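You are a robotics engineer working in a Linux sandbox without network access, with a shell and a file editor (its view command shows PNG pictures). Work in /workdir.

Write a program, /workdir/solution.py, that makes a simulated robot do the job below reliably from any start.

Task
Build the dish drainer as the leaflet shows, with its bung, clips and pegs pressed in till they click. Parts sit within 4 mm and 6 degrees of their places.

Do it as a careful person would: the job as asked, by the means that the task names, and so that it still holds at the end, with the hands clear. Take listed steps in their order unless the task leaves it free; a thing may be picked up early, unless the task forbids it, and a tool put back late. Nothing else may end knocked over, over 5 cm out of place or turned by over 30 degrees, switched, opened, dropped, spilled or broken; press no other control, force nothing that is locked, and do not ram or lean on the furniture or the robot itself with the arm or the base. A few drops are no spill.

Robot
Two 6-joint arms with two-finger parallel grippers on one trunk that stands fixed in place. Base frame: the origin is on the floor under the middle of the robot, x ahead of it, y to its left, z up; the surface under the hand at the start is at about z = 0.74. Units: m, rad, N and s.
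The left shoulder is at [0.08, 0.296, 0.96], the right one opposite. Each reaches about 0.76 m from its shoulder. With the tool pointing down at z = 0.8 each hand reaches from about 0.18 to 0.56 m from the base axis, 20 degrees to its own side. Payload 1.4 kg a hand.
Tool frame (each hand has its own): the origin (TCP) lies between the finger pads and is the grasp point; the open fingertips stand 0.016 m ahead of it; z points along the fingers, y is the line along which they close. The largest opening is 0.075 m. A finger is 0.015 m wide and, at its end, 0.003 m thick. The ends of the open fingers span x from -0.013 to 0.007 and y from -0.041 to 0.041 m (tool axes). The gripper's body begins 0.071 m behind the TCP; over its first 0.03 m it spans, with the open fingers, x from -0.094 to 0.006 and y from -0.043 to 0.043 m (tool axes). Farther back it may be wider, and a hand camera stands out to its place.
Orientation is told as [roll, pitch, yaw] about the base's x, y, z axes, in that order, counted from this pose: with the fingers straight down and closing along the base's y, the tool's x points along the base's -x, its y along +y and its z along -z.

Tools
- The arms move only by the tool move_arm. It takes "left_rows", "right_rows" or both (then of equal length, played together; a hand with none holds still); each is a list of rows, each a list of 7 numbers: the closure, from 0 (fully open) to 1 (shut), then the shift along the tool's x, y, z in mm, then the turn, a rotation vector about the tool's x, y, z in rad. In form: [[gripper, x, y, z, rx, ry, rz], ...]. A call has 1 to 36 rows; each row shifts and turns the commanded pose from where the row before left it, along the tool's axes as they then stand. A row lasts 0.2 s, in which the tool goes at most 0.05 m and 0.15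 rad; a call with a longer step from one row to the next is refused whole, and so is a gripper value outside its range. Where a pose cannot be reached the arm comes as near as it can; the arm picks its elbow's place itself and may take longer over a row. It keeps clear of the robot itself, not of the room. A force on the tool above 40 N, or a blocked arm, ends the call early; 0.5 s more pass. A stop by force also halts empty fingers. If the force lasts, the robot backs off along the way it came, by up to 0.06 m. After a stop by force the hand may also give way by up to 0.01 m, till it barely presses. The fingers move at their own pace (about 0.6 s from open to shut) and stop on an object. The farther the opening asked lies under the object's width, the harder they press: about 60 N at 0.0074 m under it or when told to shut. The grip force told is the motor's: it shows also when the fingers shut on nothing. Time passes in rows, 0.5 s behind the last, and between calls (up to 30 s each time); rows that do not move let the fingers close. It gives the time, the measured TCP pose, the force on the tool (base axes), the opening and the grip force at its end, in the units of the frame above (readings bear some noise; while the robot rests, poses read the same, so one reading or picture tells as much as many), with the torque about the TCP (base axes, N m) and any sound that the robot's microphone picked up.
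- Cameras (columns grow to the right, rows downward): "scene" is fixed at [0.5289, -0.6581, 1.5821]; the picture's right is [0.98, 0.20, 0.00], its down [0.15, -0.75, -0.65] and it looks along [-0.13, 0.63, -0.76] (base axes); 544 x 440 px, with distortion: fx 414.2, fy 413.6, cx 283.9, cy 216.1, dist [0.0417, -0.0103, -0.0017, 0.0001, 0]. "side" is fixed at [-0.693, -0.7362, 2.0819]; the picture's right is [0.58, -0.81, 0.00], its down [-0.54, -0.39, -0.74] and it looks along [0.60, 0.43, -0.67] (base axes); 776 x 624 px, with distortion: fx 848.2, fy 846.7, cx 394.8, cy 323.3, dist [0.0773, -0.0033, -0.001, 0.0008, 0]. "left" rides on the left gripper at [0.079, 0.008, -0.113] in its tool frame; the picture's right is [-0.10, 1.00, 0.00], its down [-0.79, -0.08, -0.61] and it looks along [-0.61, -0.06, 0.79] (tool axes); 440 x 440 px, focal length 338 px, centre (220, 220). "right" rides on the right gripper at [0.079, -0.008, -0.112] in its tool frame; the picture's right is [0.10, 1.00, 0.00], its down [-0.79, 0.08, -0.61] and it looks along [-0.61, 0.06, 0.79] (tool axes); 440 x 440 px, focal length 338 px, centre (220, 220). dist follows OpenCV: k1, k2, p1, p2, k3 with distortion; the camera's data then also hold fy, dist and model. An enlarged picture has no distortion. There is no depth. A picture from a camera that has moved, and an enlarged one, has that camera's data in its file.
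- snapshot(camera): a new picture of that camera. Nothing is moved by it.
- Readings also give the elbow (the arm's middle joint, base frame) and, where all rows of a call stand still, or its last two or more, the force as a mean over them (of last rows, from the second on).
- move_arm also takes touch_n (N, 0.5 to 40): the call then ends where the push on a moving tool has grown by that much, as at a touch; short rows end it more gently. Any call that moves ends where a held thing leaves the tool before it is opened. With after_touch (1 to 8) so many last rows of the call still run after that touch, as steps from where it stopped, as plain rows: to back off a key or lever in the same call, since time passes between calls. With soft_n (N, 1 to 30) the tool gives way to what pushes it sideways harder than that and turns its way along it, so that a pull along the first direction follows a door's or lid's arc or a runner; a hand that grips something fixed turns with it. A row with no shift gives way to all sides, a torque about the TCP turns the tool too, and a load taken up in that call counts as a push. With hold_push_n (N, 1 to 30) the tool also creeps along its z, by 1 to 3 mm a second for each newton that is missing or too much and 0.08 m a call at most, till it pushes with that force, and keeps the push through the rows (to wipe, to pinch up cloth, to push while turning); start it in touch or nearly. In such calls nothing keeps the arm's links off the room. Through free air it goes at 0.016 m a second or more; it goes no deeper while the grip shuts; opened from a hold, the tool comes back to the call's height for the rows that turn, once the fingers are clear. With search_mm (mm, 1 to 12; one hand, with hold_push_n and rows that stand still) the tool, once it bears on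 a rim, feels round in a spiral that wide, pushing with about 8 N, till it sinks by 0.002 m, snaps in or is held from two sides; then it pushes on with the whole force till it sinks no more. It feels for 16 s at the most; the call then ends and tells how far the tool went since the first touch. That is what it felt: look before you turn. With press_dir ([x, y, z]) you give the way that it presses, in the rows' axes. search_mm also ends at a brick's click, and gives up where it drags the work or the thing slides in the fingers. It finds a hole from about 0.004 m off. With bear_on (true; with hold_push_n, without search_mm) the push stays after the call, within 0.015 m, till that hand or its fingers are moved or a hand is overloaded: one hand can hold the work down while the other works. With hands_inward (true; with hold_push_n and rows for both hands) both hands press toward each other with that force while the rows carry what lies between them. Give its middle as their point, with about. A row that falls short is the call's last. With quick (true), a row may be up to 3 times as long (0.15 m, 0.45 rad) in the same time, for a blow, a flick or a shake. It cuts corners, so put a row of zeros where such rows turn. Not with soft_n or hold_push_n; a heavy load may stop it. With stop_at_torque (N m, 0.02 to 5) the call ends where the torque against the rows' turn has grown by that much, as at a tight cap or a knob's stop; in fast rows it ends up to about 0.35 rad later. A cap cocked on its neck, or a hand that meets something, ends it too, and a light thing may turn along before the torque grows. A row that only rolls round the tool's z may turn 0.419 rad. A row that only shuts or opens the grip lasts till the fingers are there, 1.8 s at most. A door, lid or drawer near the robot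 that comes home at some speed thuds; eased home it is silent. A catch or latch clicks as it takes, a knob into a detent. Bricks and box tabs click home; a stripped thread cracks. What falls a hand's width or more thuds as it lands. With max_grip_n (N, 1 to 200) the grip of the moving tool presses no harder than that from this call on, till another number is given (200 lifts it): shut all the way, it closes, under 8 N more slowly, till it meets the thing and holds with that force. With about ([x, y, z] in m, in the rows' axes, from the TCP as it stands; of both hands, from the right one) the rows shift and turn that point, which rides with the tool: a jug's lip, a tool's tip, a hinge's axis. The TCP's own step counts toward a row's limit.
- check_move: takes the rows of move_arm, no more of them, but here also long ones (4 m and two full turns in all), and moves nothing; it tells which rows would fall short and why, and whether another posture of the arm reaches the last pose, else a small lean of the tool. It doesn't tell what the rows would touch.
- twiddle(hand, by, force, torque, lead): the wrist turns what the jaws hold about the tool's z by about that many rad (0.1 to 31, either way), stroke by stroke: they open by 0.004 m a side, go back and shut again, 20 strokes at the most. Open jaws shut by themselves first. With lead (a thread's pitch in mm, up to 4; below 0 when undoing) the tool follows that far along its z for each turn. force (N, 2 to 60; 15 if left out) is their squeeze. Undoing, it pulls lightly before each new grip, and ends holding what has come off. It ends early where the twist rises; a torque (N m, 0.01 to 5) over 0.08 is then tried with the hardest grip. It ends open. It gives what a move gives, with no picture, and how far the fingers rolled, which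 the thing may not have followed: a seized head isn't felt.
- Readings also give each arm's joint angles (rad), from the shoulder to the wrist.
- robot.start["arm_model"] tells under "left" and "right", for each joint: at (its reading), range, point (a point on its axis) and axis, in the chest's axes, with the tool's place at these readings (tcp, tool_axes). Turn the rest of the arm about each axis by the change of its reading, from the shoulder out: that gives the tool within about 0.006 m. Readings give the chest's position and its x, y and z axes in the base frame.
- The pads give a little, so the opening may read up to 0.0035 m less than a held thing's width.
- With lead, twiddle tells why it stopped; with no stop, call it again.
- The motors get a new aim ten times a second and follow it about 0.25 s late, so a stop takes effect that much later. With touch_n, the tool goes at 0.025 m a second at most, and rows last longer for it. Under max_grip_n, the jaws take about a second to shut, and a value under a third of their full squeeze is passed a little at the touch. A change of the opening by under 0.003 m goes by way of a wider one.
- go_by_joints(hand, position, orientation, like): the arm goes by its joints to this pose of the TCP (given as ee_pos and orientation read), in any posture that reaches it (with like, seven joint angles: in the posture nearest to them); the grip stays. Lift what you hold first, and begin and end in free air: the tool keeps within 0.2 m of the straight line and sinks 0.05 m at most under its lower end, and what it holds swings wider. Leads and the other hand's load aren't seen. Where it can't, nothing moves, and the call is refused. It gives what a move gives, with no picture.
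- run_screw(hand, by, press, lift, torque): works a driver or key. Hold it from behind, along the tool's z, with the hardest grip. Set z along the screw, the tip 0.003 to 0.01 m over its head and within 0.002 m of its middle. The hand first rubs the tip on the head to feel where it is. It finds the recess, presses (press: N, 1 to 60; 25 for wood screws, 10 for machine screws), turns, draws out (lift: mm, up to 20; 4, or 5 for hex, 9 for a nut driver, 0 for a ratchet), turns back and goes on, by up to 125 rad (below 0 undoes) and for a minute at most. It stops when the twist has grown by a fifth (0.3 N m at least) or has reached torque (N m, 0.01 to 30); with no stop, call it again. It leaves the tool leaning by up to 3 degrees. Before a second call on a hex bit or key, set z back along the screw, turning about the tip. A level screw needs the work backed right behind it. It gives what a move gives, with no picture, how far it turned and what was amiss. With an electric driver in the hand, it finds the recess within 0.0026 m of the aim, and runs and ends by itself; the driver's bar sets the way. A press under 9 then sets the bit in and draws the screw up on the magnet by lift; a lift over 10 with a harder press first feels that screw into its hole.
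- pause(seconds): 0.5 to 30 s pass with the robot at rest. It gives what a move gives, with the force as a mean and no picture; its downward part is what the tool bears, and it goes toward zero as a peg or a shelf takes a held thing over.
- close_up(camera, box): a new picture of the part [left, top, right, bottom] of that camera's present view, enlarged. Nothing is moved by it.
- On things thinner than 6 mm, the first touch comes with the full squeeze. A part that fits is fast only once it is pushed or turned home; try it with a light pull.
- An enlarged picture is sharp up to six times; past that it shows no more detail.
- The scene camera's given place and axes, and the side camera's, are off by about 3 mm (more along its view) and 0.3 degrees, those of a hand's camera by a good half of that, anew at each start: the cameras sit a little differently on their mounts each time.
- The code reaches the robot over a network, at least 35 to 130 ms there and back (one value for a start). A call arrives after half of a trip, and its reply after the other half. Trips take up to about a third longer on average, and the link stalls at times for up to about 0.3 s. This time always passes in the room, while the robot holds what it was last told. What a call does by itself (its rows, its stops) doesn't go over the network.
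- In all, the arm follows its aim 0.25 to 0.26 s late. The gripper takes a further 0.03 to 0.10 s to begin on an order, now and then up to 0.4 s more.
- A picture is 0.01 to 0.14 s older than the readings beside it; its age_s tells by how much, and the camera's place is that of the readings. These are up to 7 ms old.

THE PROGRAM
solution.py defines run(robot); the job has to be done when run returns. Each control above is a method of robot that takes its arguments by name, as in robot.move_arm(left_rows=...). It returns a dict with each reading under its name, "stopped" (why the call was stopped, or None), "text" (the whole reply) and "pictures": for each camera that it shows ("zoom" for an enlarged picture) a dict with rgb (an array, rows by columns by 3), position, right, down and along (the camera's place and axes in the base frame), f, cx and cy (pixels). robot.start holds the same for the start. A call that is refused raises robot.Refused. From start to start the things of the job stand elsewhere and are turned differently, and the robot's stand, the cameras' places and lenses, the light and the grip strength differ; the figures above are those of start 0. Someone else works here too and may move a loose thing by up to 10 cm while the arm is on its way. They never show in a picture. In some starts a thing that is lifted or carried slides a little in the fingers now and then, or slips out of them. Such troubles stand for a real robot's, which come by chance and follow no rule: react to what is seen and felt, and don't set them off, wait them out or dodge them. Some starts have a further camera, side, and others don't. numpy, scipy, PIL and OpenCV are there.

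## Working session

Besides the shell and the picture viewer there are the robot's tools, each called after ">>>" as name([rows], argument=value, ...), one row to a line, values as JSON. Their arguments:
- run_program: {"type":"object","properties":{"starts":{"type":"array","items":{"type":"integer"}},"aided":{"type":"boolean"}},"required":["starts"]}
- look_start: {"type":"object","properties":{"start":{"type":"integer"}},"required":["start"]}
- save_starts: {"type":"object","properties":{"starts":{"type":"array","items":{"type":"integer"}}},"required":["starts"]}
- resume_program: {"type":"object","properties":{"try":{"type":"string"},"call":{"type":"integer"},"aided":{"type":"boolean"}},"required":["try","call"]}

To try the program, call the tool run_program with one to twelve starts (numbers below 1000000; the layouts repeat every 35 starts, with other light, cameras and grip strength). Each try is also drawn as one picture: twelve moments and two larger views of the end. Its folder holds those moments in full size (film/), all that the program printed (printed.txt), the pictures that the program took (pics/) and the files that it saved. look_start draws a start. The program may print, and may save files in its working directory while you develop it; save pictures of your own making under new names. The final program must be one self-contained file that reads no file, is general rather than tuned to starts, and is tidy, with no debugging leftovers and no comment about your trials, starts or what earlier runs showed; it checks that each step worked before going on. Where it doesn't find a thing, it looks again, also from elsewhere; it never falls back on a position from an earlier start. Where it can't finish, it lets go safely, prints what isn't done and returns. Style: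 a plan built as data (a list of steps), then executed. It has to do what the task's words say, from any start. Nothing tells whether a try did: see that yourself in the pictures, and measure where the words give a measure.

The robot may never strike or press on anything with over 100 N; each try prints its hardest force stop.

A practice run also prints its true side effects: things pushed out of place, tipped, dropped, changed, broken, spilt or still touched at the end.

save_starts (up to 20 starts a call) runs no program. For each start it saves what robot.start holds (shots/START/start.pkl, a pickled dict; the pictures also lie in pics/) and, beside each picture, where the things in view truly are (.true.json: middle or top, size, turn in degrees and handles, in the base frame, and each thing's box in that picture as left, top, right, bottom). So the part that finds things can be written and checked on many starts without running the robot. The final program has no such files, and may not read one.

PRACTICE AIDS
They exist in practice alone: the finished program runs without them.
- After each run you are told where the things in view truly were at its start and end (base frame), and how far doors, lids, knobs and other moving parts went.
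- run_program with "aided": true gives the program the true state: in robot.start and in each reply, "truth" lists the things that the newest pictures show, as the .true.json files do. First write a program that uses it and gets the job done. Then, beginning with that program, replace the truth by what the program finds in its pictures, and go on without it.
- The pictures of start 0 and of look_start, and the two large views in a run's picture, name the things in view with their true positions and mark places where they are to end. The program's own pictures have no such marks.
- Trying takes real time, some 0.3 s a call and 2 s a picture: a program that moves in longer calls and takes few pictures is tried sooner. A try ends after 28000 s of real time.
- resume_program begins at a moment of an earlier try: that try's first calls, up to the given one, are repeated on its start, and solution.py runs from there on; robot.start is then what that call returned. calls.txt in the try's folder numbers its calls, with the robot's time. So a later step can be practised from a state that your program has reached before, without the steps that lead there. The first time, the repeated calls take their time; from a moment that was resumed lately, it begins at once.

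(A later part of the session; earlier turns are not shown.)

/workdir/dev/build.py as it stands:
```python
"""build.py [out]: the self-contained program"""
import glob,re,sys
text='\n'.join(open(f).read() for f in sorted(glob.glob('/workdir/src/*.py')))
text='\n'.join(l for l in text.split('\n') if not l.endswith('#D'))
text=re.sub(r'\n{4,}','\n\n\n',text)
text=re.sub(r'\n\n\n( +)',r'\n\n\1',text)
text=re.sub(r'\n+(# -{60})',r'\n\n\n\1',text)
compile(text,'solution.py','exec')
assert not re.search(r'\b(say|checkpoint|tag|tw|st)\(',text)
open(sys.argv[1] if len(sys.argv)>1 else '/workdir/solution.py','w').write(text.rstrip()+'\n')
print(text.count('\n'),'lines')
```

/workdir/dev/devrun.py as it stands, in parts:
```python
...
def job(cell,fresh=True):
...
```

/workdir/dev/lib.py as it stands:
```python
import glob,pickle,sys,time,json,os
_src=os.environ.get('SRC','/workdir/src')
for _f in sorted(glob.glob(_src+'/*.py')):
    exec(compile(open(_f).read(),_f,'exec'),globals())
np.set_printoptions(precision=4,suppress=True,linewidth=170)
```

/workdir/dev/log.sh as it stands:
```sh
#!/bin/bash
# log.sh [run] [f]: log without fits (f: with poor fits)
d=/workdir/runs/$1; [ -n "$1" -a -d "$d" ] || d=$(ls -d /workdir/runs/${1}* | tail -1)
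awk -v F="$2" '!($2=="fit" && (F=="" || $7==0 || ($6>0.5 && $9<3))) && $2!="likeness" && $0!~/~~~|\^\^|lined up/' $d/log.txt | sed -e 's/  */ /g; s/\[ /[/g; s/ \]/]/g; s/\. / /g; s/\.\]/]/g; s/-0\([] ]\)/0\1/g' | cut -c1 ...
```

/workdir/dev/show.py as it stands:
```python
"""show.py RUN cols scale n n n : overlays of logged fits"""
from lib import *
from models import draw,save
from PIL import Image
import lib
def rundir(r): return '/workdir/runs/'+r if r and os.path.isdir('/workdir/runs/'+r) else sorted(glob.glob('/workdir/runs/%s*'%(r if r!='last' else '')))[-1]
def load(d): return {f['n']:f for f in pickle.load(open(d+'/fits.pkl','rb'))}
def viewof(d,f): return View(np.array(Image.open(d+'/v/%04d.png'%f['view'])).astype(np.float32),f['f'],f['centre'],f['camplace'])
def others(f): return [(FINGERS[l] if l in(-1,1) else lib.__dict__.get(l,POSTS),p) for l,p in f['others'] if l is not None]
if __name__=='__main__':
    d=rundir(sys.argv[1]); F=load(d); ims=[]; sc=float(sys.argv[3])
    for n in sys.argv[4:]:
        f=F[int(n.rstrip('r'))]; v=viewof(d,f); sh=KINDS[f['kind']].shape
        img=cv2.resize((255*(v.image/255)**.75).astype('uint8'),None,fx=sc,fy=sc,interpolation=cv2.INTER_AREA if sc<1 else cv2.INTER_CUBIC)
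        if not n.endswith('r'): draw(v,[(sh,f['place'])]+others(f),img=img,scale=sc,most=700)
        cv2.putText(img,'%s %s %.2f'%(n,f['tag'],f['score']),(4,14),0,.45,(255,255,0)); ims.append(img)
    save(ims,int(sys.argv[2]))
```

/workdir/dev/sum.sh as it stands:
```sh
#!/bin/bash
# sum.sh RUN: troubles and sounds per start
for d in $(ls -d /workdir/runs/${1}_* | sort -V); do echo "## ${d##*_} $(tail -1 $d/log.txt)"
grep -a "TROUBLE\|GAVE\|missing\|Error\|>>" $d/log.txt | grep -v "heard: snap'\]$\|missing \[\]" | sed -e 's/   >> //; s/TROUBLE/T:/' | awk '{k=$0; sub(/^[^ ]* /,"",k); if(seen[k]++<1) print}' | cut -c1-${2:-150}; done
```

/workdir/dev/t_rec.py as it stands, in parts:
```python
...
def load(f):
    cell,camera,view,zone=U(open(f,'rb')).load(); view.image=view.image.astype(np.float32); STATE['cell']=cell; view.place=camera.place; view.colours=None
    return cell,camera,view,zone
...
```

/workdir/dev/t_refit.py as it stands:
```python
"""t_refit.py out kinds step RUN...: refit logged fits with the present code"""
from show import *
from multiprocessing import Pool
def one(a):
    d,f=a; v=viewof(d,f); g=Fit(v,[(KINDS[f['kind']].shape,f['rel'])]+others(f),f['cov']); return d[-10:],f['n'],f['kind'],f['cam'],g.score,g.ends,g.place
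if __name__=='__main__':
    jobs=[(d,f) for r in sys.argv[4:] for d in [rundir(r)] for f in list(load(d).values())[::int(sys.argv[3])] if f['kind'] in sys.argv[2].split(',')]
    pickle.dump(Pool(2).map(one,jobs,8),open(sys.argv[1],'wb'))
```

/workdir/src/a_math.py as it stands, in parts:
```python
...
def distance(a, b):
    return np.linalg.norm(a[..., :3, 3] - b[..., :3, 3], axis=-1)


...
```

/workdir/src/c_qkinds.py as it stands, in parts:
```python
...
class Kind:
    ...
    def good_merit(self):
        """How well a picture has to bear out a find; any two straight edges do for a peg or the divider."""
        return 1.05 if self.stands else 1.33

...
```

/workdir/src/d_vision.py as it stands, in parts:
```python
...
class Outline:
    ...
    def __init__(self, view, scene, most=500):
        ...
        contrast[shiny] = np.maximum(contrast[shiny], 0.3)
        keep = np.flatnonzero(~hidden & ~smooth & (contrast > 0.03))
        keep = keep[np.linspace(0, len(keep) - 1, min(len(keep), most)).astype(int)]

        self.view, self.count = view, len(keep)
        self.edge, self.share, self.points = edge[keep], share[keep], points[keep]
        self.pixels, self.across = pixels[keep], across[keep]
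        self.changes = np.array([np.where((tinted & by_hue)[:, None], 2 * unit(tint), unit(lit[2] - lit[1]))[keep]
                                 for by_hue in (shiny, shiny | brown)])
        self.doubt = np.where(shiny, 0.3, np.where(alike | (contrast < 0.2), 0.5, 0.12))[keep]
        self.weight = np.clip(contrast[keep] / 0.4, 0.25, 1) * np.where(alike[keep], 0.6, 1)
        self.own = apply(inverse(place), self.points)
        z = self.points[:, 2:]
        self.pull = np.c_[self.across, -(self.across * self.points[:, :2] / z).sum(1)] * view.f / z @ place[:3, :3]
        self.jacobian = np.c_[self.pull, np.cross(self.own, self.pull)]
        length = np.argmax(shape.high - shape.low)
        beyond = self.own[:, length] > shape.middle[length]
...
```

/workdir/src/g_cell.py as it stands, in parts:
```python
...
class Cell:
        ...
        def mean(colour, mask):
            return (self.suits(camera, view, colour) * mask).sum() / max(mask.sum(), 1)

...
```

```bash
cd /workdir/dev; time python t_refit.py /tmp/b.pkl peg,side 1 038_start57 038_start14 039 040; cp ../src/d_vision.py /tmp/dv_new.py; sed -i 's/for by_hue in (shiny, shiny | brown)/for by_hue in (shiny, shiny)/' ../src/d_vision.py; python t_refit.py /tmp/a.pkl peg,side 1 038_start57 038_start14 039 040; cp /tmp/dv_new.py ../src/d_vision.py; cat > /tmp/cmp.py <<'E'
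import sys; sys.path.insert(0,'/workdir/dev')
from lib import *
A,B,C=(pickle.load(open('/tmp/%s.pkl'%x,'rb')) for x in 'abc')
for k in ('peg','side'):
  for lo,hi in ((0,.35),(.35,.5),(.5,1)):
    P=[(a,b) for a,b in zip(A,B) if a[2]==k and lo<a[4]<=hi]
    if P: print(k,lo,len(P),'score %.2f -> %.2f'%(np.mean([a[4] for a,b in P]),np.mean([b[4] for a,b in P])),'ends %.2f -> %.2f'%(np.mean([a[5] for a,b in P]),np.mean([b[5] for a,b in P])),'shift',np.percentile([distance(a[6],b[6])*1e3 for a,b in P],[50,90,99]).round(2))
print(' '.join('%d%s %.2f %.2f;'%(c[1],c[3][0],c[4],c[5]) for c in C[:50]))
E
python /tmp/cmp.py
```

```text
peg 0 76 score 0.21 -> 0.22 ends 0.08 -> 0.08 shift [ 3.75 23.99 50.13]
peg 0.35 38 score 0.43 -> 0.43 ends 0.17 -> 0.21 shift [ 1.43 12.48 30.43]
peg 0.5 70 score 0.63 -> 0.67 ends 0.46 -> 0.48 shift [ 0.04  1.13 59.86]
side 0 38 score 0.13 -> 0.17 ends 0.07 -> 0.07 shift [  0.34   7.4  107.65]
side 0.35 30 score 0.45 -> 0.50 ends 0.48 -> 0.52 shift [ 0.1   1.73 94.99]
side 0.5 116 score 0.64 -> 0.66 ends 0.53 -> 0.55 shift [ 0.03  0.22 17.02]
90s 0.21 0.10; 91s 0.57 0.40; 92s 0.45 0.28; 93s 0.43 0.33; 94s 0.45 0.27; 96s 0.16 0.01; 97s 0.55 0.16; 98s 0.61 0.33; 99s 0.47 0.13; 100s 0.26 0.34; 102s 0.23 0.27; 103s 0.59 0.43; 104s 0.46 0.36; 105s 0.44 0.53; 106s 0.41 0.42; 108s 0.23 0.28; 109s 0.58 0.44; 110s 0.47 0.38; 111s 0.44 0.32; 112s 0.40 0.32; 114r 0.00 0.00; 115r 0.27 0.25; 116r 0.24 0.14; 117r 0.28 0.21; 118r 0.25 0.22; 120r 0.11 0.00; 122r 0.00 0.00; 123r 0.21 0.14; 124r 0.23 0.15; 125r 0.18 0.14; 126r 0.22 0.20; 128r 0.26 0.16; 129r 0.21 0.13; 130r 0.25 0.20; 131r 0.26 0.08; 133s 0.21 0.12; 134s 0.57 0.41; 135s 0.45 0.32; 136s 0.41 0.34; 137s 0.57 0.40; 138s 0.45 0.28; 139s 0.41 0.12; 140s 0.45 0.36; 141s 0.44 0.03; 142s 0.35 0.02; 143s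 0.33 0.02; 144s 0.36 0.02; 146s 0.17 0.00; 147s 0.60 0.33; 148s 0.53 0.12;
real	0m43.065s
user	1m23.876s
sys	0m0.916s
```

```bash
cd /workdir; sed -i 's/return 1.05 if self.stands else 1.33/return 1.05 if self.stands else 1.3/' src/c_qkinds.py; rm -rf runs/038_*/pics runs/038_start25/v runs/038_start52/v runs/03[0-6]*/pics runs/03[0-6]*/v runs/037*/pics runs/037*/v; df -h . | tail -1
cat > solution.py <<'E'
import sys; sys.path.insert(0,'/workdir/dev')
from devrun import *
@wrap
def run(cell):
    del cell.cameras[1:]
    job(cell)
E
cp solution.py dev/noside.py; python dev/build.py /tmp/chk.py; python -c "import ast;ast.parse(open('/tmp/chk.py').read())"
```

```text
/dev/vda        252G   44G   38G  55% /
2707 lines
```

>>> run_program(starts=[49,92,60,38,37,55,99,65,35,36,39,75])

```text
start 49: the program ran to its end; ended at 1385 s after 954 calls; force stops 0; side effects: none; picture: runs/042_start49/film.png
truly, at the start (base frame, m): rack side middle [0.481, -0.258, 0.808], turned -92.0 degrees; rack side middle [0.478, -0.323, 0.808], turned -92.0 degrees; rack rod middle [0.4, 0.321, 0.761], turned -83.0 degrees; rack rod middle [0.44, 0.325, 0.761], turned -83.0 degrees; rack rod middle [0.48, 0.33, 0.761], turned -83.0 degrees; rack rod middle [0.518, 0.334, 0.761], turned -83.0 degrees; rack rod middle [0.559, 0.339, 0.761], turned -83.0 degrees; rack rod middle [0.599, 0.344, 0.761], turned -83.0 degrees; rack rod middle [0.727, 0.357, 0.75], turned 165.0 degrees; cutlery pot middle [0.491, -0.489, 0.782], turned -32.0 degrees; pot divider middle [0.316, -0.377, 0.798], turned -92.0 degrees; drain bung middle [0.361, -0.181, 0.752], turned 127.0 degrees; long clip middle [0.306, 0.198, 0.749], turned 179.0 degrees; handle clip middle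 [0.305, 0.069, 0.765], turned -34.0 degrees; long clip middle [0.28, -0.161, 0.749], turned -28.0 degrees; handle clip middle [0.37, -0.109, 0.765], turned -180.0 degrees
truly, at the end (base frame, m): rack side middle [0.51, -0.12, 0.805], turned -90.0 degrees; rack side middle [0.51, 0.09, 0.805], turned -90.0 degrees; rack rod middle [0.51, -0.015, 0.787], turned -90.0 degrees; rack rod middle [0.485, -0.015, 0.787], turned -90.0 degrees; rack rod middle [0.458, -0.015, 0.787], turned -90.0 degrees; rack rod middle [0.433, -0.016, 0.787], turned -90.0 degrees; rack rod middle [0.587, -0.015, 0.857], turned -90.0 degrees; rack rod middle [0.564, -0.015, 0.857], turned -90.0 degrees; rack rod middle [0.539, -0.015, 0.857], turned 90.0 degrees; cutlery pot middle [0.509, 0.131, 0.787], turned -90.0 degrees; pot divider middle [0.509, 0.13, 0.799], turned -90.0 degrees; drain bung middle [0.465, -0.015, 0.758], turned 173.0 degrees; long clip middle [0.472, 0.09, 0.795], turned -90.0 degrees; handle clip middle [0.564, 0.09, 0.881], turned 91.0 degrees; long clip middle [0.472, -0.12, 0.795], turned -90.0 degrees; handle clip middle [0.564, -0.12, 0.881], turned 90.0 degrees

start 92: the program ran to its end; ended at 1738 s after 1178 calls; force stops 0; side effects: none; picture: runs/042_start92/film.png
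truly, at the start (base frame, m): rack side middle [0.548, -0.193, 0.808], turned -86.0 degrees; rack side middle [0.552, -0.258, 0.808], turned -86.0 degrees; rack rod middle [0.348, 0.358, 0.761], turned -91.0 degrees; rack rod middle [0.388, 0.357, 0.761], turned -91.0 degrees; rack rod middle [0.428, 0.357, 0.761], turned -91.0 degrees; rack rod middle [0.466, 0.356, 0.761], turned -91.0 degrees; rack rod middle [0.508, 0.356, 0.761], turned -91.0 degrees; rack rod middle [0.548, 0.355, 0.761], turned -91.0 degrees; rack rod middle [0.758, 0.322, 0.746], turned 64.0 degrees; cutlery pot middle [0.35, -0.213, 0.79], turned 24.0 degrees; pot divider middle [0.397, -0.329, 0.798], turned -86.0 degrees; drain bung middle [0.378, -0.11, 0.752], turned -168.0 degrees; long clip middle [0.337, 0.118, 0.749], turned -8.0 degrees; handle clip middle [0.421, 0.152, 0.765], turned -1.0 degrees; long clip middle [0.368, -0.01, 0.749], turned 0.0 degrees; handle clip middle [0.422, -0.009, 0.765], turned 21.0 degrees
truly, at the end (base frame, m): rack side middle [0.56, -0.07, 0.805], turned -90.0 degrees; rack side middle [0.56, 0.14, 0.805], turned -90.0 degrees; rack rod middle [0.561, 0.034, 0.787], turned 90.0 degrees; rack rod middle [0.535, 0.034, 0.787], turned 90.0 degrees; rack rod middle [0.509, 0.034, 0.787], turned 90.0 degrees; rack rod middle [0.483, 0.034, 0.787], turned 90.0 degrees; rack rod middle [0.638, 0.035, 0.857], turned 90.0 degrees; rack rod middle [0.613, 0.035, 0.857], turned 90.0 degrees; rack rod middle [0.589, 0.035, 0.857], turned 90.0 degrees; cutlery pot middle [0.559, 0.181, 0.787], turned 90.0 degrees; pot divider middle [0.559, 0.181, 0.799], turned -90.0 degrees; drain bung middle [0.515, 0.035, 0.758], turned -146.0 degrees; long clip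 middle [0.522, 0.14, 0.795], turned 90.0 degrees; handle clip middle [0.614, 0.14, 0.881], turned 91.0 degrees; long clip middle [0.522, -0.07, 0.795], turned -90.0 degrees; handle clip middle [0.614, -0.07, 0.881], turned -90.0 degrees

start 60: the program ran to its end; ended at 1569 s after 1039 calls; force stops 1, the hardest at 40 N; side effects: none; picture: runs/042_start60/film.png
truly, at the start (base frame, m): rack side middle [0.408, -0.218, 0.808], turned -101.0 degrees; rack side middle [0.396, -0.282, 0.808], turned -101.0 degrees; rack rod middle [0.295, 0.414, 0.761], turned -91.0 degrees; rack rod middle [0.335, 0.413, 0.761], turned -91.0 degrees; rack rod middle [0.375, 0.412, 0.761], turned -91.0 degrees; rack rod middle [0.413, 0.411, 0.761], turned -91.0 degrees; rack rod middle [0.455, 0.41, 0.761], turned -91.0 degrees; rack rod middle [0.495, 0.409, 0.761], turned -91.0 degrees; rack rod middle [0.628, 0.432, 0.75], turned 45.0 degrees; cutlery pot middle [0.222, -0.036, 0.782], turned 85.0 degrees; pot divider middle [0.227, -0.31, 0.798], turned -101.0 degrees; drain bung middle [0.233, -0.114, 0.752], turned -157.0 degrees; long clip middle [0.219, 0.193, 0.749], turned -3.0 degrees; handle clip middle [0.273, 0.203, 0.765], turned -11.0 degrees; long clip middle [0.176, 0.16, 0.749], turned -10.0 degrees; handle clip middle [0.236, 0.062, 0.765], turned 35.0 degrees
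truly, at the end (base frame, m): rack side middle [0.414, 0.192, 0.805], turned -91.0 degrees; rack side middle [0.412, -0.016, 0.805], turned -91.0 degrees; rack rod middle [0.388, 0.087, 0.787], turned 89.0 degrees; rack rod middle [0.414, 0.087, 0.787], turned 89.0 degrees; rack rod middle [0.362, 0.087, 0.787], turned 89.0 degrees; rack rod middle [0.336, 0.088, 0.787], turned 89.0 degrees; rack rod middle [0.455, 0.41, 0.761], turned -91.0 degrees; rack rod middle [0.495, 0.409, 0.761], turned -91.0 degrees; rack rod middle [0.628, 0.431, 0.75], turned 45.0 degrees; cutlery pot middle [0.222, -0.036, 0.782], turned 85.0 degrees; pot divider middle [0.227, -0.31, 0.798], turned -101.0 degrees; drain bung middle [0.368, 0.088, 0.758], turned -9.0 degrees; long clip middle [0.23, -0.114, 0.749], turned -89.0 degrees; handle clip middle [0.273, 0.203, 0.765], turned -11.0 degrees; long clip middle [0.176, 0.16, 0.749], turned -10.0 degrees; handle clip middle [0.236, 0.062, 0.765], turned 35.0 degrees

start 38: the program ran to its end; ended at 1917 s after 1278 calls; force stops 0; side effects: none; picture: runs/042_start38/film.png
truly, at the start (base frame, m): rack side middle [0.54, -0.215, 0.808], turned -90.0 degrees; rack side middle [0.54, -0.28, 0.808], turned -90.0 degrees; rack rod middle [0.48, 0.402, 0.761], turned -94.0 degrees; rack rod middle [0.52, 0.4, 0.761], turned -94.0 degrees; rack rod middle [0.56, 0.397, 0.761], turned -94.0 degrees; rack rod middle [0.599, 0.394, 0.761], turned -94.0 degrees; rack rod middle [0.375, 0.373, 0.746], turned 87.0 degrees; rack rod middle [0.68, 0.388, 0.761], turned -94.0 degrees; rack rod middle [0.72, 0.385, 0.761], turned -94.0 degrees; cutlery pot middle [0.362, -0.468, 0.782], turned 21.0 degrees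; pot divider middle [0.38, -0.34, 0.798], turned -90.0 degrees; drain bung middle [0.691, -0.279, 0.752], turned -23.0 degrees; long clip middle [0.341, 0.121, 0.749], turned 11.0 degrees; handle clip middle [0.399, 0.096, 0.765], turned 2.0 degrees; long clip middle [0.412, -0.094, 0.749], turned 179.0 degrees; handle clip middle [0.383, 0.002, 0.765], turned 124.0 degrees
truly, at the end (base frame, m): rack side middle [0.56, -0.071, 0.805], turned -90.0 degrees; rack side middle [0.56, 0.14, 0.805], turned -90.0 degrees; rack rod middle [0.56, 0.034, 0.787], turned 90.0 degrees; rack rod middle [0.509, 0.034, 0.787], turned 90.0 degrees; rack rod middle [0.483, 0.034, 0.787], turned 90.0 degrees; rack rod middle [0.637, 0.035, 0.857], turned 90.0 degrees; rack rod middle [0.534, 0.034, 0.787], turned -90.0 degrees; rack rod middle [0.614, 0.035, 0.857], turned -90.0 degrees; rack rod middle [0.589, 0.035, 0.857], turned 90.0 degrees; cutlery pot middle [0.561, 0.18, 0.787], turned -90.0 degrees; pot divider middle [0.16, -0.069, 0.047], turned -25.0 degrees; drain bung middle [0.515, 0.035, 0.758], turned -2.0 degrees; long clip middle [0.522, 0.14, 0.795], turned 90.0 degrees; handle clip middle [0.614, 0.14, 0.881], turned 89.0 degrees; long clip middle [0.522, -0.07, 0.795], turned 90.0 degrees; handle clip middle [0.614, -0.071, 0.881], turned 90.0 degrees

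start 37: the program ran to its end; ended at 1250 s after 794 calls; force stops 0; side effects: none; picture: runs/042_start37/film.png
truly, at the start (base frame, m): rack side middle [0.479, -0.203, 0.808], turned -91.0 degrees; rack side middle [0.478, -0.268, 0.808], turned -91.0 degrees; rack rod middle [0.276, 0.415, 0.761], turned -90.0 degrees; rack rod middle [0.23, 0.48, 0.746], turned 93.0 degrees; rack rod middle [0.356, 0.415, 0.761], turned -90.0 degrees; rack rod middle [0.576, 0.405, 0.746], turned -88.0 degrees; rack rod middle [0.436, 0.415, 0.761], turned -90.0 degrees; rack rod middle [0.476, 0.415, 0.761], turned -90.0 degrees; rack rod middle [0.516, 0.415, 0.761], turned -90.0 degrees; cutlery pot middle [0.304, -0.413, 0.787], turned 23.0 degrees; pot divider middle [0.317, -0.326, 0.798], turned -91.0 degrees; drain bung middle [0.294, -0.08, 0.752], turned -88.0 degrees; long clip middle [0.225, 0.161, 0.749], turned -14.0 degrees; handle clip middle [0.298, 0.253, 0.765], turned 46.0 degrees; long clip middle [0.288, 0.045, 0.749], turned -166.0 degrees; handle clip middle [0.301, 0.148, 0.765], turned 101.0 degrees
truly, at the end (base frame, m): rack side middle [0.459, -0.02, 0.805], turned -90.0 degrees; rack side middle [0.459, 0.19, 0.805], turned -90.0 degrees; rack rod middle [0.435, 0.085, 0.787], turned 90.0 degrees; rack rod middle [0.513, 0.085, 0.857], turned -90.0 degrees; rack rod middle [0.46, 0.084, 0.787], turned 90.0 degrees; rack rod middle [0.489, 0.085, 0.857], turned -90.0 degrees; rack rod middle [0.409, 0.085, 0.787], turned 90.0 degrees; rack rod middle [0.382, 0.085, 0.787], turned 90.0 degrees; rack rod middle [0.537, 0.085, 0.857], turned 90.0 degrees; cutlery pot middle [0.459, 0.231, 0.787], turned -90.0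 degrees; pot divider middle [0.459, 0.231, 0.799], turned -90.0 degrees; drain bung middle [0.415, 0.085, 0.758], turned -58.0 degrees; long clip middle [0.421, 0.19, 0.795], turned 90.0 degrees; handle clip middle [0.513, 0.19, 0.881], turned 90.0 degrees; long clip middle [0.421, -0.02, 0.795], turned 90.0 degrees; handle clip middle [0.513, -0.021, 0.881], turned -89.0 degrees

start 55: the program ran to its end; ended at 1403 s after 930 calls; force stops 0; side effects: none; picture: runs/042_start55/film.png
truly, at the start (base frame, m): rack side middle [0.591, -0.234, 0.808], turned -102.0 degrees; rack side middle [0.578, -0.297, 0.808], turned -102.0 degrees; rack rod middle [0.279, 0.381, 0.746], turned -85.0 degrees; rack rod middle [0.363, 0.429, 0.761], turned -92.0 degrees; rack rod middle [0.403, 0.428, 0.761], turned -92.0 degrees; rack rod middle [0.441, 0.427, 0.761], turned -92.0 degrees; rack rod middle [0.711, 0.431, 0.746], turned 74.0 degrees; rack rod middle [0.523, 0.425, 0.761], turned -92.0 degrees; rack rod middle [0.563, 0.423, 0.761], turned -92.0 degrees; cutlery pot middle [0.41, -0.201, 0.79], turned -26.0 degrees; pot divider middle [0.409, -0.323, 0.798], turned -102.0 degrees; drain bung middle [0.262, 0.092, 0.752], turned 95.0 degrees; long clip middle [0.271, 0.186, 0.749], turned -7.0 degrees; handle clip middle [0.345, 0.135, 0.765], turned -116.0 degrees; long clip middle [0.324, 0.039, 0.749], turned -4.0 degrees; handle clip middle [0.361, 0.033, 0.765], turned 5.0 degrees
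truly, at the end (base frame, m): rack side middle [0.51, -0.02, 0.805], turned -90.0 degrees; rack side middle [0.51, 0.19, 0.805], turned -90.0 degrees; rack rod middle [0.564, 0.085, 0.857], turned -90.0 degrees; rack rod middle [0.51, 0.085, 0.787], turned 90.0 degrees; rack rod middle [0.484, 0.085, 0.787], turned 90.0 degrees; rack rod middle [0.459, 0.085, 0.787], turned 90.0 degrees; rack rod middle [0.54, 0.085, 0.857], turned 90.0 degrees; rack rod middle [0.433, 0.085, 0.787], turned 90.0 degrees; rack rod middle [0.588, 0.085, 0.857], turned 90.0 degrees; cutlery pot middle [0.51, 0.23, 0.787], turned -90.0 degrees; pot divider middle [0.51, 0.23, 0.799], turned -90.0 degrees; drain bung middle [0.465, 0.085, 0.758], turned 148.0 degrees; long clip middle [0.472, 0.19, 0.795], turned 90.0 degrees; handle clip middle [0.564, 0.19, 0.881], turned -90.0 degrees; long clip middle [0.472, -0.02, 0.795], turned -90.0 degrees; handle clip middle [0.564, -0.02, 0.881], turned -90.0 degrees

start 99: the program ran to its end; ended at 1712 s after 1130 calls; force stops 0; side effects: none; picture: runs/042_start99/film.png
truly, at the start (base frame, m): rack side middle [0.573, -0.154, 0.808], turned -90.0 degrees; rack side middle [0.573, -0.219, 0.808], turned -90.0 degrees; rack rod middle [0.256, 0.336, 0.746], turned -90.0 degrees; rack rod middle [0.364, 0.519, 0.761], turned -101.0 degrees; rack rod middle [0.403, 0.512, 0.761], turned -101.0 degrees; rack rod middle [0.441, 0.504, 0.761], turned -101.0 degrees; rack rod middle [0.481, 0.496, 0.761], turned -101.0 degrees; rack rod middle [0.521, 0.489, 0.761], turned -101.0 degrees; rack rod middle [0.664, 0.48, 0.746], turned 106.0 degrees; cutlery pot middle [0.433, -0.19, 0.79], turned -170.0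 degrees; pot divider middle [0.412, -0.278, 0.798], turned -90.0 degrees; drain bung middle [0.364, 0.167, 0.752], turned 129.0 degrees; long clip middle [0.307, 0.235, 0.749], turned 0.0 degrees; handle clip middle [0.334, 0.087, 0.765], turned -43.0 degrees; long clip middle [0.31, -0.024, 0.749], turned -87.0 degrees; handle clip middle [0.36, 0.283, 0.765], turned -133.0 degrees
truly, at the end (base frame, m): rack side middle [0.51, 0.03, 0.805], turned -90.0 degrees; rack side middle [0.51, 0.24, 0.805], turned -90.0 degrees; rack rod middle [0.588, 0.135, 0.857], turned 90.0 degrees; rack rod middle [0.511, 0.135, 0.787], turned 90.0 degrees; rack rod middle [0.485, 0.135, 0.787], turned 90.0 degrees; rack rod middle [0.459, 0.134, 0.787], turned 90.0 degrees; rack rod middle [0.433, 0.135, 0.787], turned 90.0 degrees; rack rod middle [0.564, 0.135, 0.857], turned 90.0 degrees; rack rod middle [0.54, 0.135, 0.857], turned 90.0 degrees; cutlery pot middle [0.509, 0.28, 0.787], turned -90.0 degrees; pot divider middle [0.509, 0.28, 0.799], turned -90.0 degrees; drain bung middle [0.465, 0.135, 0.758], turned -30.0 degrees; long clip middle [0.472, 0.03, 0.795], turned 90.0 degrees; handle clip middle [0.564, 0.24, 0.881], turned -90.0 degrees; long clip middle [0.472, 0.24, 0.795], turned -90.0 degrees; handle clip middle [0.564, 0.03, 0.881], turned -90.0 degrees

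start 65: the program ran to its end; ended at 1738 s after 1153 calls; force stops 0; side effects: none; picture: runs/042_start65/film.png
truly, at the start (base frame, m): rack side middle [0.44, -0.115, 0.808], turned -90.0 degrees; rack side middle [0.44, -0.18, 0.808], turned -90.0 degrees; rack rod middle [0.255, 0.514, 0.761], turned -94.0 degrees; rack rod middle [0.295, 0.511, 0.761], turned -94.0 degrees; rack rod middle [0.335, 0.508, 0.761], turned -94.0 degrees; rack rod middle [0.374, 0.505, 0.761], turned -94.0 degrees; rack rod middle [0.415, 0.502, 0.761], turned -94.0 degrees; rack rod middle [0.455, 0.498, 0.761], turned -94.0 degrees; rack rod middle [0.495, 0.495, 0.761], turned -94.0 degrees; cutlery pot middle [0.319, -0.362, 0.782], turned -21.0 degrees; pot divider middle [0.28, -0.24, 0.798], turned -90.0 degrees; drain bung middle [0.288, 0.097, 0.752], turned -7.0 degrees; long clip middle [0.312, 0.325, 0.749], turned 160.0 degrees; handle clip middle [0.291, 0.18, 0.765], turned -174.0 degrees; long clip middle [0.264, -0.011, 0.749], turned -9.0 degrees; handle clip middle [0.315, -0.026, 0.765], turned 2.0 degrees
truly, at the end (base frame, m): rack side middle [0.46, 0.24, 0.805], turned -90.0 degrees; rack side middle [0.46, 0.029, 0.805], turned -90.0 degrees; rack rod middle [0.461, 0.135, 0.787], turned 90.0 degrees; rack rod middle [0.435, 0.135, 0.787], turned 90.0 degrees; rack rod middle [0.409, 0.134, 0.787], turned 90.0 degrees; rack rod middle [0.383, 0.135, 0.787], turned 90.0 degrees; rack rod middle [0.537, 0.134, 0.857], turned 90.0 degrees; rack rod middle [0.514, 0.134, 0.857], turned 90.0 degrees; rack rod middle [0.489, 0.134, 0.857], turned 90.0 degrees; cutlery pot middle [0.313, -0.295, 0.777], turned -48.0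 degrees; pot divider middle [0.274, -0.235, 0.798], turned -91.0 degrees; drain bung middle [0.415, 0.135, 0.758], turned 172.0 degrees; long clip middle [0.422, 0.24, 0.795], turned 90.0 degrees; handle clip middle [0.514, 0.028, 0.881], turned -90.0 degrees; long clip middle [0.422, 0.029, 0.795], turned -90.0 degrees; handle clip middle [0.514, 0.24, 0.881], turned 90.0 degrees

start 35: the program ran to its end; ended at 1312 s after 868 calls; force stops 0; side effects: none; picture: runs/042_start35/film.png
truly, at the start (base frame, m): rack side middle [0.535, -0.256, 0.808], turned -94.0 degrees; rack side middle [0.53, -0.321, 0.808], turned -94.0 degrees; rack rod middle [0.28, 0.392, 0.761], turned -81.0 degrees; rack rod middle [0.319, 0.398, 0.761], turned -81.0 degrees; rack rod middle [0.359, 0.404, 0.761], turned -81.0 degrees; rack rod middle [0.397, 0.41, 0.761], turned -81.0 degrees; rack rod middle [0.438, 0.416, 0.761], turned -81.0 degrees; rack rod middle [0.566, 0.386, 0.746], turned -91.0 degrees; rack rod middle [0.517, 0.428, 0.761], turned -81.0 degrees; cutlery pot middle [0.343, -0.243, 0.79], turned -28.0 degrees; pot divider middle [0.366, -0.37, 0.798], turned -94.0 degrees; drain bung middle [0.3, -0.131, 0.752], turned -123.0 degrees; long clip middle [0.249, 0.167, 0.749], turned 33.0 degrees; handle clip middle [0.328, 0.103, 0.765], turned 0.0 degrees; long clip middle [0.246, 0.001, 0.749], turned -12.0 degrees; handle clip middle [0.311, 0.016, 0.765], turned -3.0 degrees
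truly, at the end (base frame, m): rack side middle [0.459, -0.07, 0.805], turned -90.0 degrees; rack side middle [0.46, 0.14, 0.805], turned -90.0 degrees; rack rod middle [0.538, 0.036, 0.857], turned 90.0 degrees; rack rod middle [0.409, 0.035, 0.787], turned 90.0 degrees; rack rod middle [0.46, 0.035, 0.787], turned 90.0 degrees; rack rod middle [0.435, 0.035, 0.787], turned 90.0 degrees; rack rod middle [0.383, 0.035, 0.787], turned 90.0 degrees; rack rod middle [0.49, 0.036, 0.857], turned 90.0 degrees; rack rod middle [0.514, 0.036, 0.857], turned 90.0 degrees; cutlery pot middle [0.459, 0.181, 0.787], turned -90.0 degrees; pot divider middle [0.459, 0.181, 0.799], turned 90.0 degrees; drain bung middle [0.415, 0.035, 0.758], turned -94.0 degrees; long clip middle [0.422, 0.14, 0.795], turned 90.0 degrees; handle clip middle [0.514, 0.14, 0.881], turned 90.0 degrees; long clip middle [0.421, -0.07, 0.795], turned -90.0 degrees; handle clip middle [0.513, -0.07, 0.881], turned -90.0 degrees

start 36: the program ran to its end; ended at 1207 s after 755 calls; force stops 0; side effects: none; picture: runs/042_start36/film.png
truly, at the start (base frame, m): rack side middle [0.428, -0.201, 0.808], turned -85.0 degrees; rack side middle [0.433, -0.266, 0.808], turned -85.0 degrees; rack rod middle [0.246, 0.445, 0.761], turned -88.0 degrees; rack rod middle [0.186, 0.411, 0.746], turned -90.0 degrees; rack rod middle [0.326, 0.448, 0.761], turned -88.0 degrees; rack rod middle [0.365, 0.449, 0.761], turned -88.0 degrees; rack rod middle [0.406, 0.451, 0.761], turned -88.0 degrees; rack rod middle [0.446, 0.452, 0.761], turned -88.0 degrees; rack rod middle [0.575, 0.446, 0.75], turned 153.0 degrees; cutlery pot middle [0.256, -0.25, 0.79], turned 167.0 degrees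; pot divider middle [0.279, -0.339, 0.798], turned -85.0 degrees; drain bung middle [0.27, -0.044, 0.752], turned 44.0 degrees; long clip middle [0.202, 0.216, 0.749], turned 156.0 degrees; handle clip middle [0.276, 0.19, 0.765], turned -10.0 degrees; long clip middle [0.245, 0.067, 0.749], turned 11.0 degrees; handle clip middle [0.183, 0.066, 0.765], turned 33.0 degrees
truly, at the end (base frame, m): rack side middle [0.41, -0.02, 0.805], turned -90.0 degrees; rack side middle [0.41, 0.19, 0.805], turned -90.0 degrees; rack rod middle [0.359, 0.084, 0.787], turned 90.0 degrees; rack rod middle [0.44, 0.085, 0.857], turned 90.0 degrees; rack rod middle [0.41, 0.084, 0.787], turned 90.0 degrees; rack rod middle [0.385, 0.084, 0.787], turned 90.0 degrees; rack rod middle [0.332, 0.085, 0.787], turned 90.0 degrees; rack rod middle [0.487, 0.085, 0.857], turned 90.0 degrees; rack rod middle [0.463, 0.085, 0.857], turned 90.0 degrees; cutlery pot middle [0.409, 0.231, 0.787], turned -90.0 degrees; pot divider middle [0.409, 0.23, 0.799], turned -90.0 degrees; drain bung middle [0.365, 0.085, 0.758], turned 67.0 degrees; long clip middle [0.372, 0.19, 0.795], turned 90.0 degrees; handle clip middle [0.464, -0.02, 0.881], turned -90.0 degrees; long clip middle [0.372, -0.02, 0.795], turned 90.0 degrees; handle clip middle [0.464, 0.191, 0.881], turned 90.0 degrees

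start 39: the program ran to its end; ended at 1377 s after 889 calls; force stops 0; side effects: none; picture: runs/042_start39/film.png
truly, at the start (base frame, m): rack side middle [0.39, -0.115, 0.808], turned -90.0 degrees; rack side middle [0.39, -0.18, 0.808], turned -90.0 degrees; rack rod middle [0.199, 0.486, 0.761], turned -86.0 degrees; rack rod middle [0.239, 0.489, 0.761], turned -86.0 degrees; rack rod middle [0.279, 0.492, 0.761], turned -86.0 degrees; rack rod middle [0.318, 0.495, 0.761], turned -86.0 degrees; rack rod middle [0.359, 0.498, 0.761], turned -86.0 degrees; rack rod middle [0.399, 0.501, 0.761], turned -86.0 degrees; rack rod middle [0.515, 0.546, 0.75], turned 56.0 degrees; cutlery pot middle [0.605, -0.199, 0.782], turned 13.0 degrees; pot divider middle [0.23, -0.24, 0.798], turned -90.0 degrees; drain bung middle [0.26, 0.172, 0.752], turned 45.0 degrees; long clip middle [0.246, 0.269, 0.749], turned 174.0 degrees; handle clip middle [0.19, 0.191, 0.765], turned 18.0 degrees; long clip middle [0.231, 0.054, 0.749], turned 18.0 degrees; handle clip middle [0.2, -0.056, 0.765], turned -97.0 degrees
truly, at the end (base frame, m): rack side middle [0.409, 0.24, 0.805], turned -90.0 degrees; rack side middle [0.409, 0.03, 0.805], turned -90.0 degrees; rack rod middle [0.385, 0.135, 0.787], turned 90.0 degrees; rack rod middle [0.411, 0.136, 0.787], turned 90.0 degrees; rack rod middle [0.359, 0.135, 0.787], turned 90.0 degrees; rack rod middle [0.332, 0.135, 0.787], turned 90.0 degrees; rack rod middle [0.487, 0.135, 0.857], turned 90.0 degrees; rack rod middle [0.439, 0.135, 0.857], turned 90.0 degrees; rack rod middle [0.464, 0.135, 0.857], turned -90.0 degrees; cutlery pot middle [0.409, 0.281, 0.787], turned 90.0 degrees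; pot divider middle [0.409, 0.281, 0.799], turned -90.0 degrees; drain bung middle [0.365, 0.135, 0.758], turned -24.0 degrees; long clip middle [0.371, 0.03, 0.795], turned -90.0 degrees; handle clip middle [0.463, 0.24, 0.881], turned 90.0 degrees; long clip middle [0.371, 0.24, 0.795], turned 90.0 degrees; handle clip middle [0.463, 0.03, 0.881], turned 90.0 degrees

start 75: the program ran to its end; ended at 1955 s after 1341 calls; force stops 0; side effects: none; picture: runs/042_start75/film.png
truly, at the start (base frame, m): rack side middle [0.475, -0.194, 0.808], turned -89.0 degrees; rack side middle [0.477, -0.259, 0.808], turned -89.0 degrees; rack rod middle [0.33, 0.357, 0.761], turned -82.0 degrees; rack rod middle [0.257, 0.429, 0.746], turned 87.0 degrees; rack rod middle [0.409, 0.368, 0.761], turned -82.0 degrees; rack rod middle [0.448, 0.373, 0.761], turned -82.0 degrees; rack rod middle [0.489, 0.379, 0.761], turned -82.0 degrees; rack rod middle [0.528, 0.384, 0.761], turned -82.0 degrees; rack rod middle [0.682, 0.396, 0.746], turned -58.0 degrees; cutlery pot middle [0.379, -0.441, 0.782], turned -95.0 degrees; pot divider middle [0.318, -0.324, 0.798], turned -89.0 degrees; drain bung middle [0.338, -0.026, 0.752], turned -51.0 degrees; long clip middle [0.263, 0.198, 0.749], turned 8.0 degrees; handle clip middle [0.325, -0.134, 0.765], turned 96.0 degrees; long clip middle [0.29, 0.056, 0.749], turned -7.0 degrees; handle clip middle [0.356, 0.073, 0.765], turned 21.0 degrees
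truly, at the end (base frame, m): rack side middle [0.51, -0.07, 0.805], turned -90.0 degrees; rack side middle [0.51, 0.14, 0.805], turned -90.0 degrees; rack rod middle [0.51, 0.035, 0.787], turned 90.0 degrees; rack rod middle [0.485, 0.034, 0.787], turned -90.0 degrees; rack rod middle [0.458, 0.035, 0.787], turned 90.0 degrees; rack rod middle [0.432, 0.035, 0.787], turned 90.0 degrees; rack rod middle [0.587, 0.035, 0.857], turned 90.0 degrees; rack rod middle [0.563, 0.035, 0.857], turned 90.0 degrees; rack rod middle [0.539, 0.035, 0.857], turned 90.0 degrees; cutlery pot middle [0.509, 0.181, 0.787], turned 90.0 degrees; pot divider middle [0.509, 0.181, 0.799], turned -89.0 degrees; drain bung middle [0.465, 0.035, 0.758], turned -66.0 degrees; long clip middle [0.472, 0.14, 0.795], turned 90.0 degrees; handle clip middle [0.564, 0.141, 0.881], turned 91.0 degrees; long clip middle [0.472, -0.07, 0.795], turned -90.0 degrees; handle clip middle [0.564, -0.07, 0.881], turned -90.0 degrees
```

```bash
cd /workdir; bash dev/sum.sh 042 170
```

```text
## start35 [868] real time 3078 cpu 154
[349] ['heard: pop']
[409] T: the long clip does not go in
## start36 [755] real time 2719 cpu 150
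## start37 [794] real time 2883 cpu 150
## start38 [1278] real time 4035 cpu 325
[107] T: the side does not go in
[855] T: the pot is not where it was
[904] T: the divider is not in the hand
[906] ['stopped in row 20 (right hand): touch']
[909] ['heard: thud, thud']
[970] T: the divider is not where it was
[1056] missing ['divider0']
[1056] T: no divider is within reach
[1147] T: the divider is not gripped
[1277] GAVE UP the divider is not where it was
## start39 [889] real time 3076 cpu 173
[103] missing ['leaflet0']
[482] T: the rod does not go in
## start49 [954] real time 3113 cpu 192
[125] missing ['rod6']
[511] T: no rod is within reach
[521] T: the rod has to be taken another way
[865] T: the divider does not go in
## start55 [930] real time 3181 cpu 199
## start60 [1039] real time 3382 cpu 227
[140] missing ['leaflet0']
[358] T: the long clip is not where it was
[448] ['stopped in row 3 (right hand): the arm was blocked (hand on something outside); the commanded pose is now the measured one']
[481] ['stopped in row 1 (right hand): the arm was blocked (hand on something outside); the commanded pose is now the measured one']
[514] T: the long clip does not go in
[708] T: out of reach
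[760] ['stopped in row 7 (left hand): the force on the tool passed its limit at 40 N (the readings are from after the stop); the commanded pose is now the measured one']
[1027] GAVE UP out of reach
## start65 [1153] real time 3733 cpu 451
[629] ['stopped in row 17 (right hand): the held thing left the tool; the commanded pose is now the measured one']
[630] T: the right arm was stopped on its way
[715] missing ['pot0']
[715] T: no pot is within reach
[889] T: the pot is not where it was
[1152] GAVE UP no pot is within reach
## start75 [1341] real time 4123 cpu 258
[342] T: the long clip is not where it was
[528] T: the rod does not go in
[1005] ['stopped in row 18 (left hand): touch']
## start92 [1178] real time 3495 cpu 177
[85] ['stopped in row 6 (left hand): the held thing left the tool; the commanded pose is now the measured one']
[529] T: the rod does not go in
## start99 [1130] real time 3623 cpu 248
[614] T: the rod does not go in
[988] T: the divider does not go in
```

```bash
cd /workdir; cat dev/lg.sh; bash dev/lg.sh 042_start38 845 915 a | cut -c1-140 | grep -v likeness | head -90
```

```text
#!/bin/bash
# lg.sh RUN from to [f|a]
if [ "$4" = a ]; then sed -e 's/  */ /g; s/\[ /[/g; s/ \]/]/g; s/\. / /g; s/\.\]/]/g' /workdir/runs/$1/log.txt; else /workdir/dev/log.sh $1 $4; fi | awk -F'[][]' -v a=$2 -v b=$3 '$2>=a && $2<=b' | grep -v "CHECKPOINT" | sed -e 's/ F \[.*//'
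[846] down [1.1 -1 0.3] [-0.1 -0 -0.2]
[848] fit 887 right pot0 0.66 410 sur 0.2 e0.36 [0.1 -0 0] [-0 -0 0]
[848] home? True 2.3 0.8 [1.9 -1.2 0.7] [-0.2 -0.1 -0.1]
[851] fit 888 right pot0 0.67 500 sur 0.8 e0.41 [1.1 -1.6 0.9] [0.2 0.1 -0.1]
[851] left True 0.9 0.6 [0.5 -0.6 0.4] [0.3 0.2 -0.1]
[851] ===== pot0 left cost 1.7 [-26 22 73] lean 20 
[855] fit 889 left pot0 0.19 381 sur 2.3 e0.00 [-1 6.5 -1.8] [1 -0.7 -0.2]
[855] fit 890 left pot0 0.19 500 sur 2.2 e0.01 [-2.7 4.6 -3.2] [-1 0.6 0.6]
[855] TROUBLE the pot is not where it was
[857] fit 891 scene tray0 0.86 399 sur 1.1 e0.83 [0.2 -0.2 -0] [0 0 0]
[858] fit 892 scene holder0 0.60 500 sur 1.2 e0.24 [-0 0 0.1] [0 -0 0]
[859] fit 893 scene cradle0 0.60 500 sur 0.4 e0.49 [-0 -0 -0] [-0 -0 0]
[861] fit 894 scene pot0 0.78 400 sur 1.5 e0.76 [2.2 0.7 0.7] [0.2 -0.1 -5.9]
[861] confirm pot0 True merit 1.79 [390 61 781] up [0 0 1] h 0
[861] missing []
[861] ===== pot0 left cost 1.7 [-26 22 73] lean 20 
[864] fit 895 left pot0 0.77 500 sur 0.8 e0.69 [-2 0.1 0.2] [-0.1 -0 -0.1]
[867] fit 896 left pot0 0.79 342 sur 0.7 e0.73 [0.1 0.2 0.1] [0.1 -0 -0]
[867] at grip [-0.1 0 0.4] [-0 -0.1 0] short 0.0
[868] closed gap 2.1 50.5 [-0.6 -0.2 -0] [0.2 -0.2 -0.1]
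[870] fit 897 left pot0 0.82 281 sur 0.2 e0.46 [-0 -0 0.2] [-0 -0.2 -0]
[870] in hand [0.4 0 0.2] [-0 0.3 -0] gap 2.1
[873] fit 898 left tray0 0.84 424 sur 0.7 e0.49 [0.9 0.8 0.4] [0 -0.1 0.2]
[873] fit 899 left pot0 0.85 350 sur 0.5 e0.51 [0.1 0.1 0] [0 -0.1 0]
[874] fit 900 scene tray0 0.82 246 sur 0.6 e0.48 [-0 -0.1 -0] [-0 0 0]
[874] fit 901 scene pot0 0.85 214 sur 1.6 e0.87 [-0.4 -0 -0.1] [0 0.1 -0]
[876] fit 902 left tray0 0.82 381 sur 1.0 e0.49 [-1 -0.8 -0.5] [-0 0.1 -0.1]
[876] fit 903 left pot0 0.86 352 sur 0.3 e0.52 [0.3 -0 0] [-0 -0.1 0]
[876] line up [-0 0.1 21] [-0.2 -0.2 0.1]
[878] down [0.7 0.4 -0.6] [0.1 -0.2 0.1]
[880] fit 904 left tray0 0.82 278 sur 0.4 e0.48 [0.1 0.1 -0.1] [-0 -0 0.1]
[880] fit 905 left pot0 0.86 214 sur 0.4 e0.51 [0.1 -0 0.1] [-0 -0.1 0]
[881] fit 906 scene tray0 0.77 258 sur 0.4 e0.46 [0 0 0] [0 0 -0]
[881] fit 907 scene pot0 0.82 134 sur 0.9 e0.52 [-0.2 0 0.1] [-0.1 0.1 -0.1]
[881] home? True 1.3 0.6 [1.2 0.4 0.4] [0.1 -0.2 0]
[884] fit 908 left tray0 0.85 273 sur 0.7 e0.51 [-0 -0 0.7] [-0 -0 0]
[884] fit 909 left pot0 0.83 357 sur 0.6 e0.63 [1.4 0.1 0] [0.1 -0.4 0.1]
[885] fit 910 scene tray0 0.77 262 sur 0.3 e0.46 [-0 -0 0] [0 0 -0]
[885] fit 911 scene pot0 0.88 161 sur 0.7 e0.72 [-0.3 0 0.2] [-0.1 0.1 -0]
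[885] left True 1.1 0.5 [1.1 0.2 0.3] [0 -0.3 -0]
[885] ===== divider0 right cost 14.9 [0 0 48] lean 50 handover
[889] fit 912 right divider0 0.81 395 sur 1.6 e0.53 [0.7 -3.2 0] [-0.2 -0.3 0.1]
[892] fit 913 right divider0 0.83 448 sur 0.3 e0.53 [-0.2 -0.2 -0.3] [0 0 0.1]
[892] at grip [1.1 3.4 1] [-0.4 0.2 -0.6] short 0.0
[894] fit 914 right divider0 0.81 459 sur 1.2 e0.51 [-0.3 -0.9 -0] [-0 0 -0.1]
[894] at grip [1.5 -2 -2.4] [0.4 -0.2 0.6] short 0.0
[896] fit 915 right divider0 0.83 455 sur 0.7 e0.53 [0.1 -0.5 0.1] [-0 -0 -0]
[896] at grip [1.4 -1.7 -1.9] [0.3 -0.2 0.6] short 0.0
[897] closed gap 2.1 51.5 [1.1 -1.1 -1.4] [0.1 -0.3 0.4]
[899] fit 916 right divider0 0.86 404 sur 0.7 e0.51 [0.1 -0.5 0.1] [-0.2 0.1 -0.1]
[899] in hand [-0.9 -0.1 1.7] [-0 0.5 -0.1] gap 2.1
[902] fit 917 right divider0 0.30 406 sur 0.3 e0.12 [0 -0 -0] [-0 0 -0]
[902] fit 918 right divider0 0.32 409 sur 0.5 e0.12 [-0.1 -0.1 0.7] [0 0.1 -0]
[903] fit 919 right divider0 0.50 304 sur 2.2 e0.24 [0.4 1.2 -18.2] [1.8 -0.6 0]
[904] fit 920 scene divider0 0.00 0 sur 0.0 e0.00 [0 0 0] [0 0 0]
[904] TROUBLE the divider is not in the hand
[906] >> ['stopped in row 20 (right hand): touch']
[909] >> ['heard: thud, thud']
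[910] fit 921 scene tray0 0.85 397 sur 0.5 e0.81 [0.1 -0 -0] [0 0 0]
[911] fit 922 scene holder0 0.56 500 sur 1.1 e0.18 [-0 -0.1 -0] [-0 -0 0]
[912] fit 923 scene cradle0 0.61 500 sur 0.4 e0.49 [-0 -0 -0] [-0 -0 0]
[913] fit 924 scene holder0 0.55 500 sur 1.2 e0.15 [-0 -0.1 0] [-0 -0 0]
[913] fit 925 scene divider0 0.09 184 sur 2.4 e0.08 [-0.9 -0 0.2] [-0.2 -2.1 0]
[915] fit 926 scene divider0 0.45 500 sur 4.0 e0.00 [-1.3 16.9 9.2] [21.5 1.3 -0.7]
[915] confirm divider0 False merit 0.00 [250 -268 740] up [-1 0 0] h 0
```

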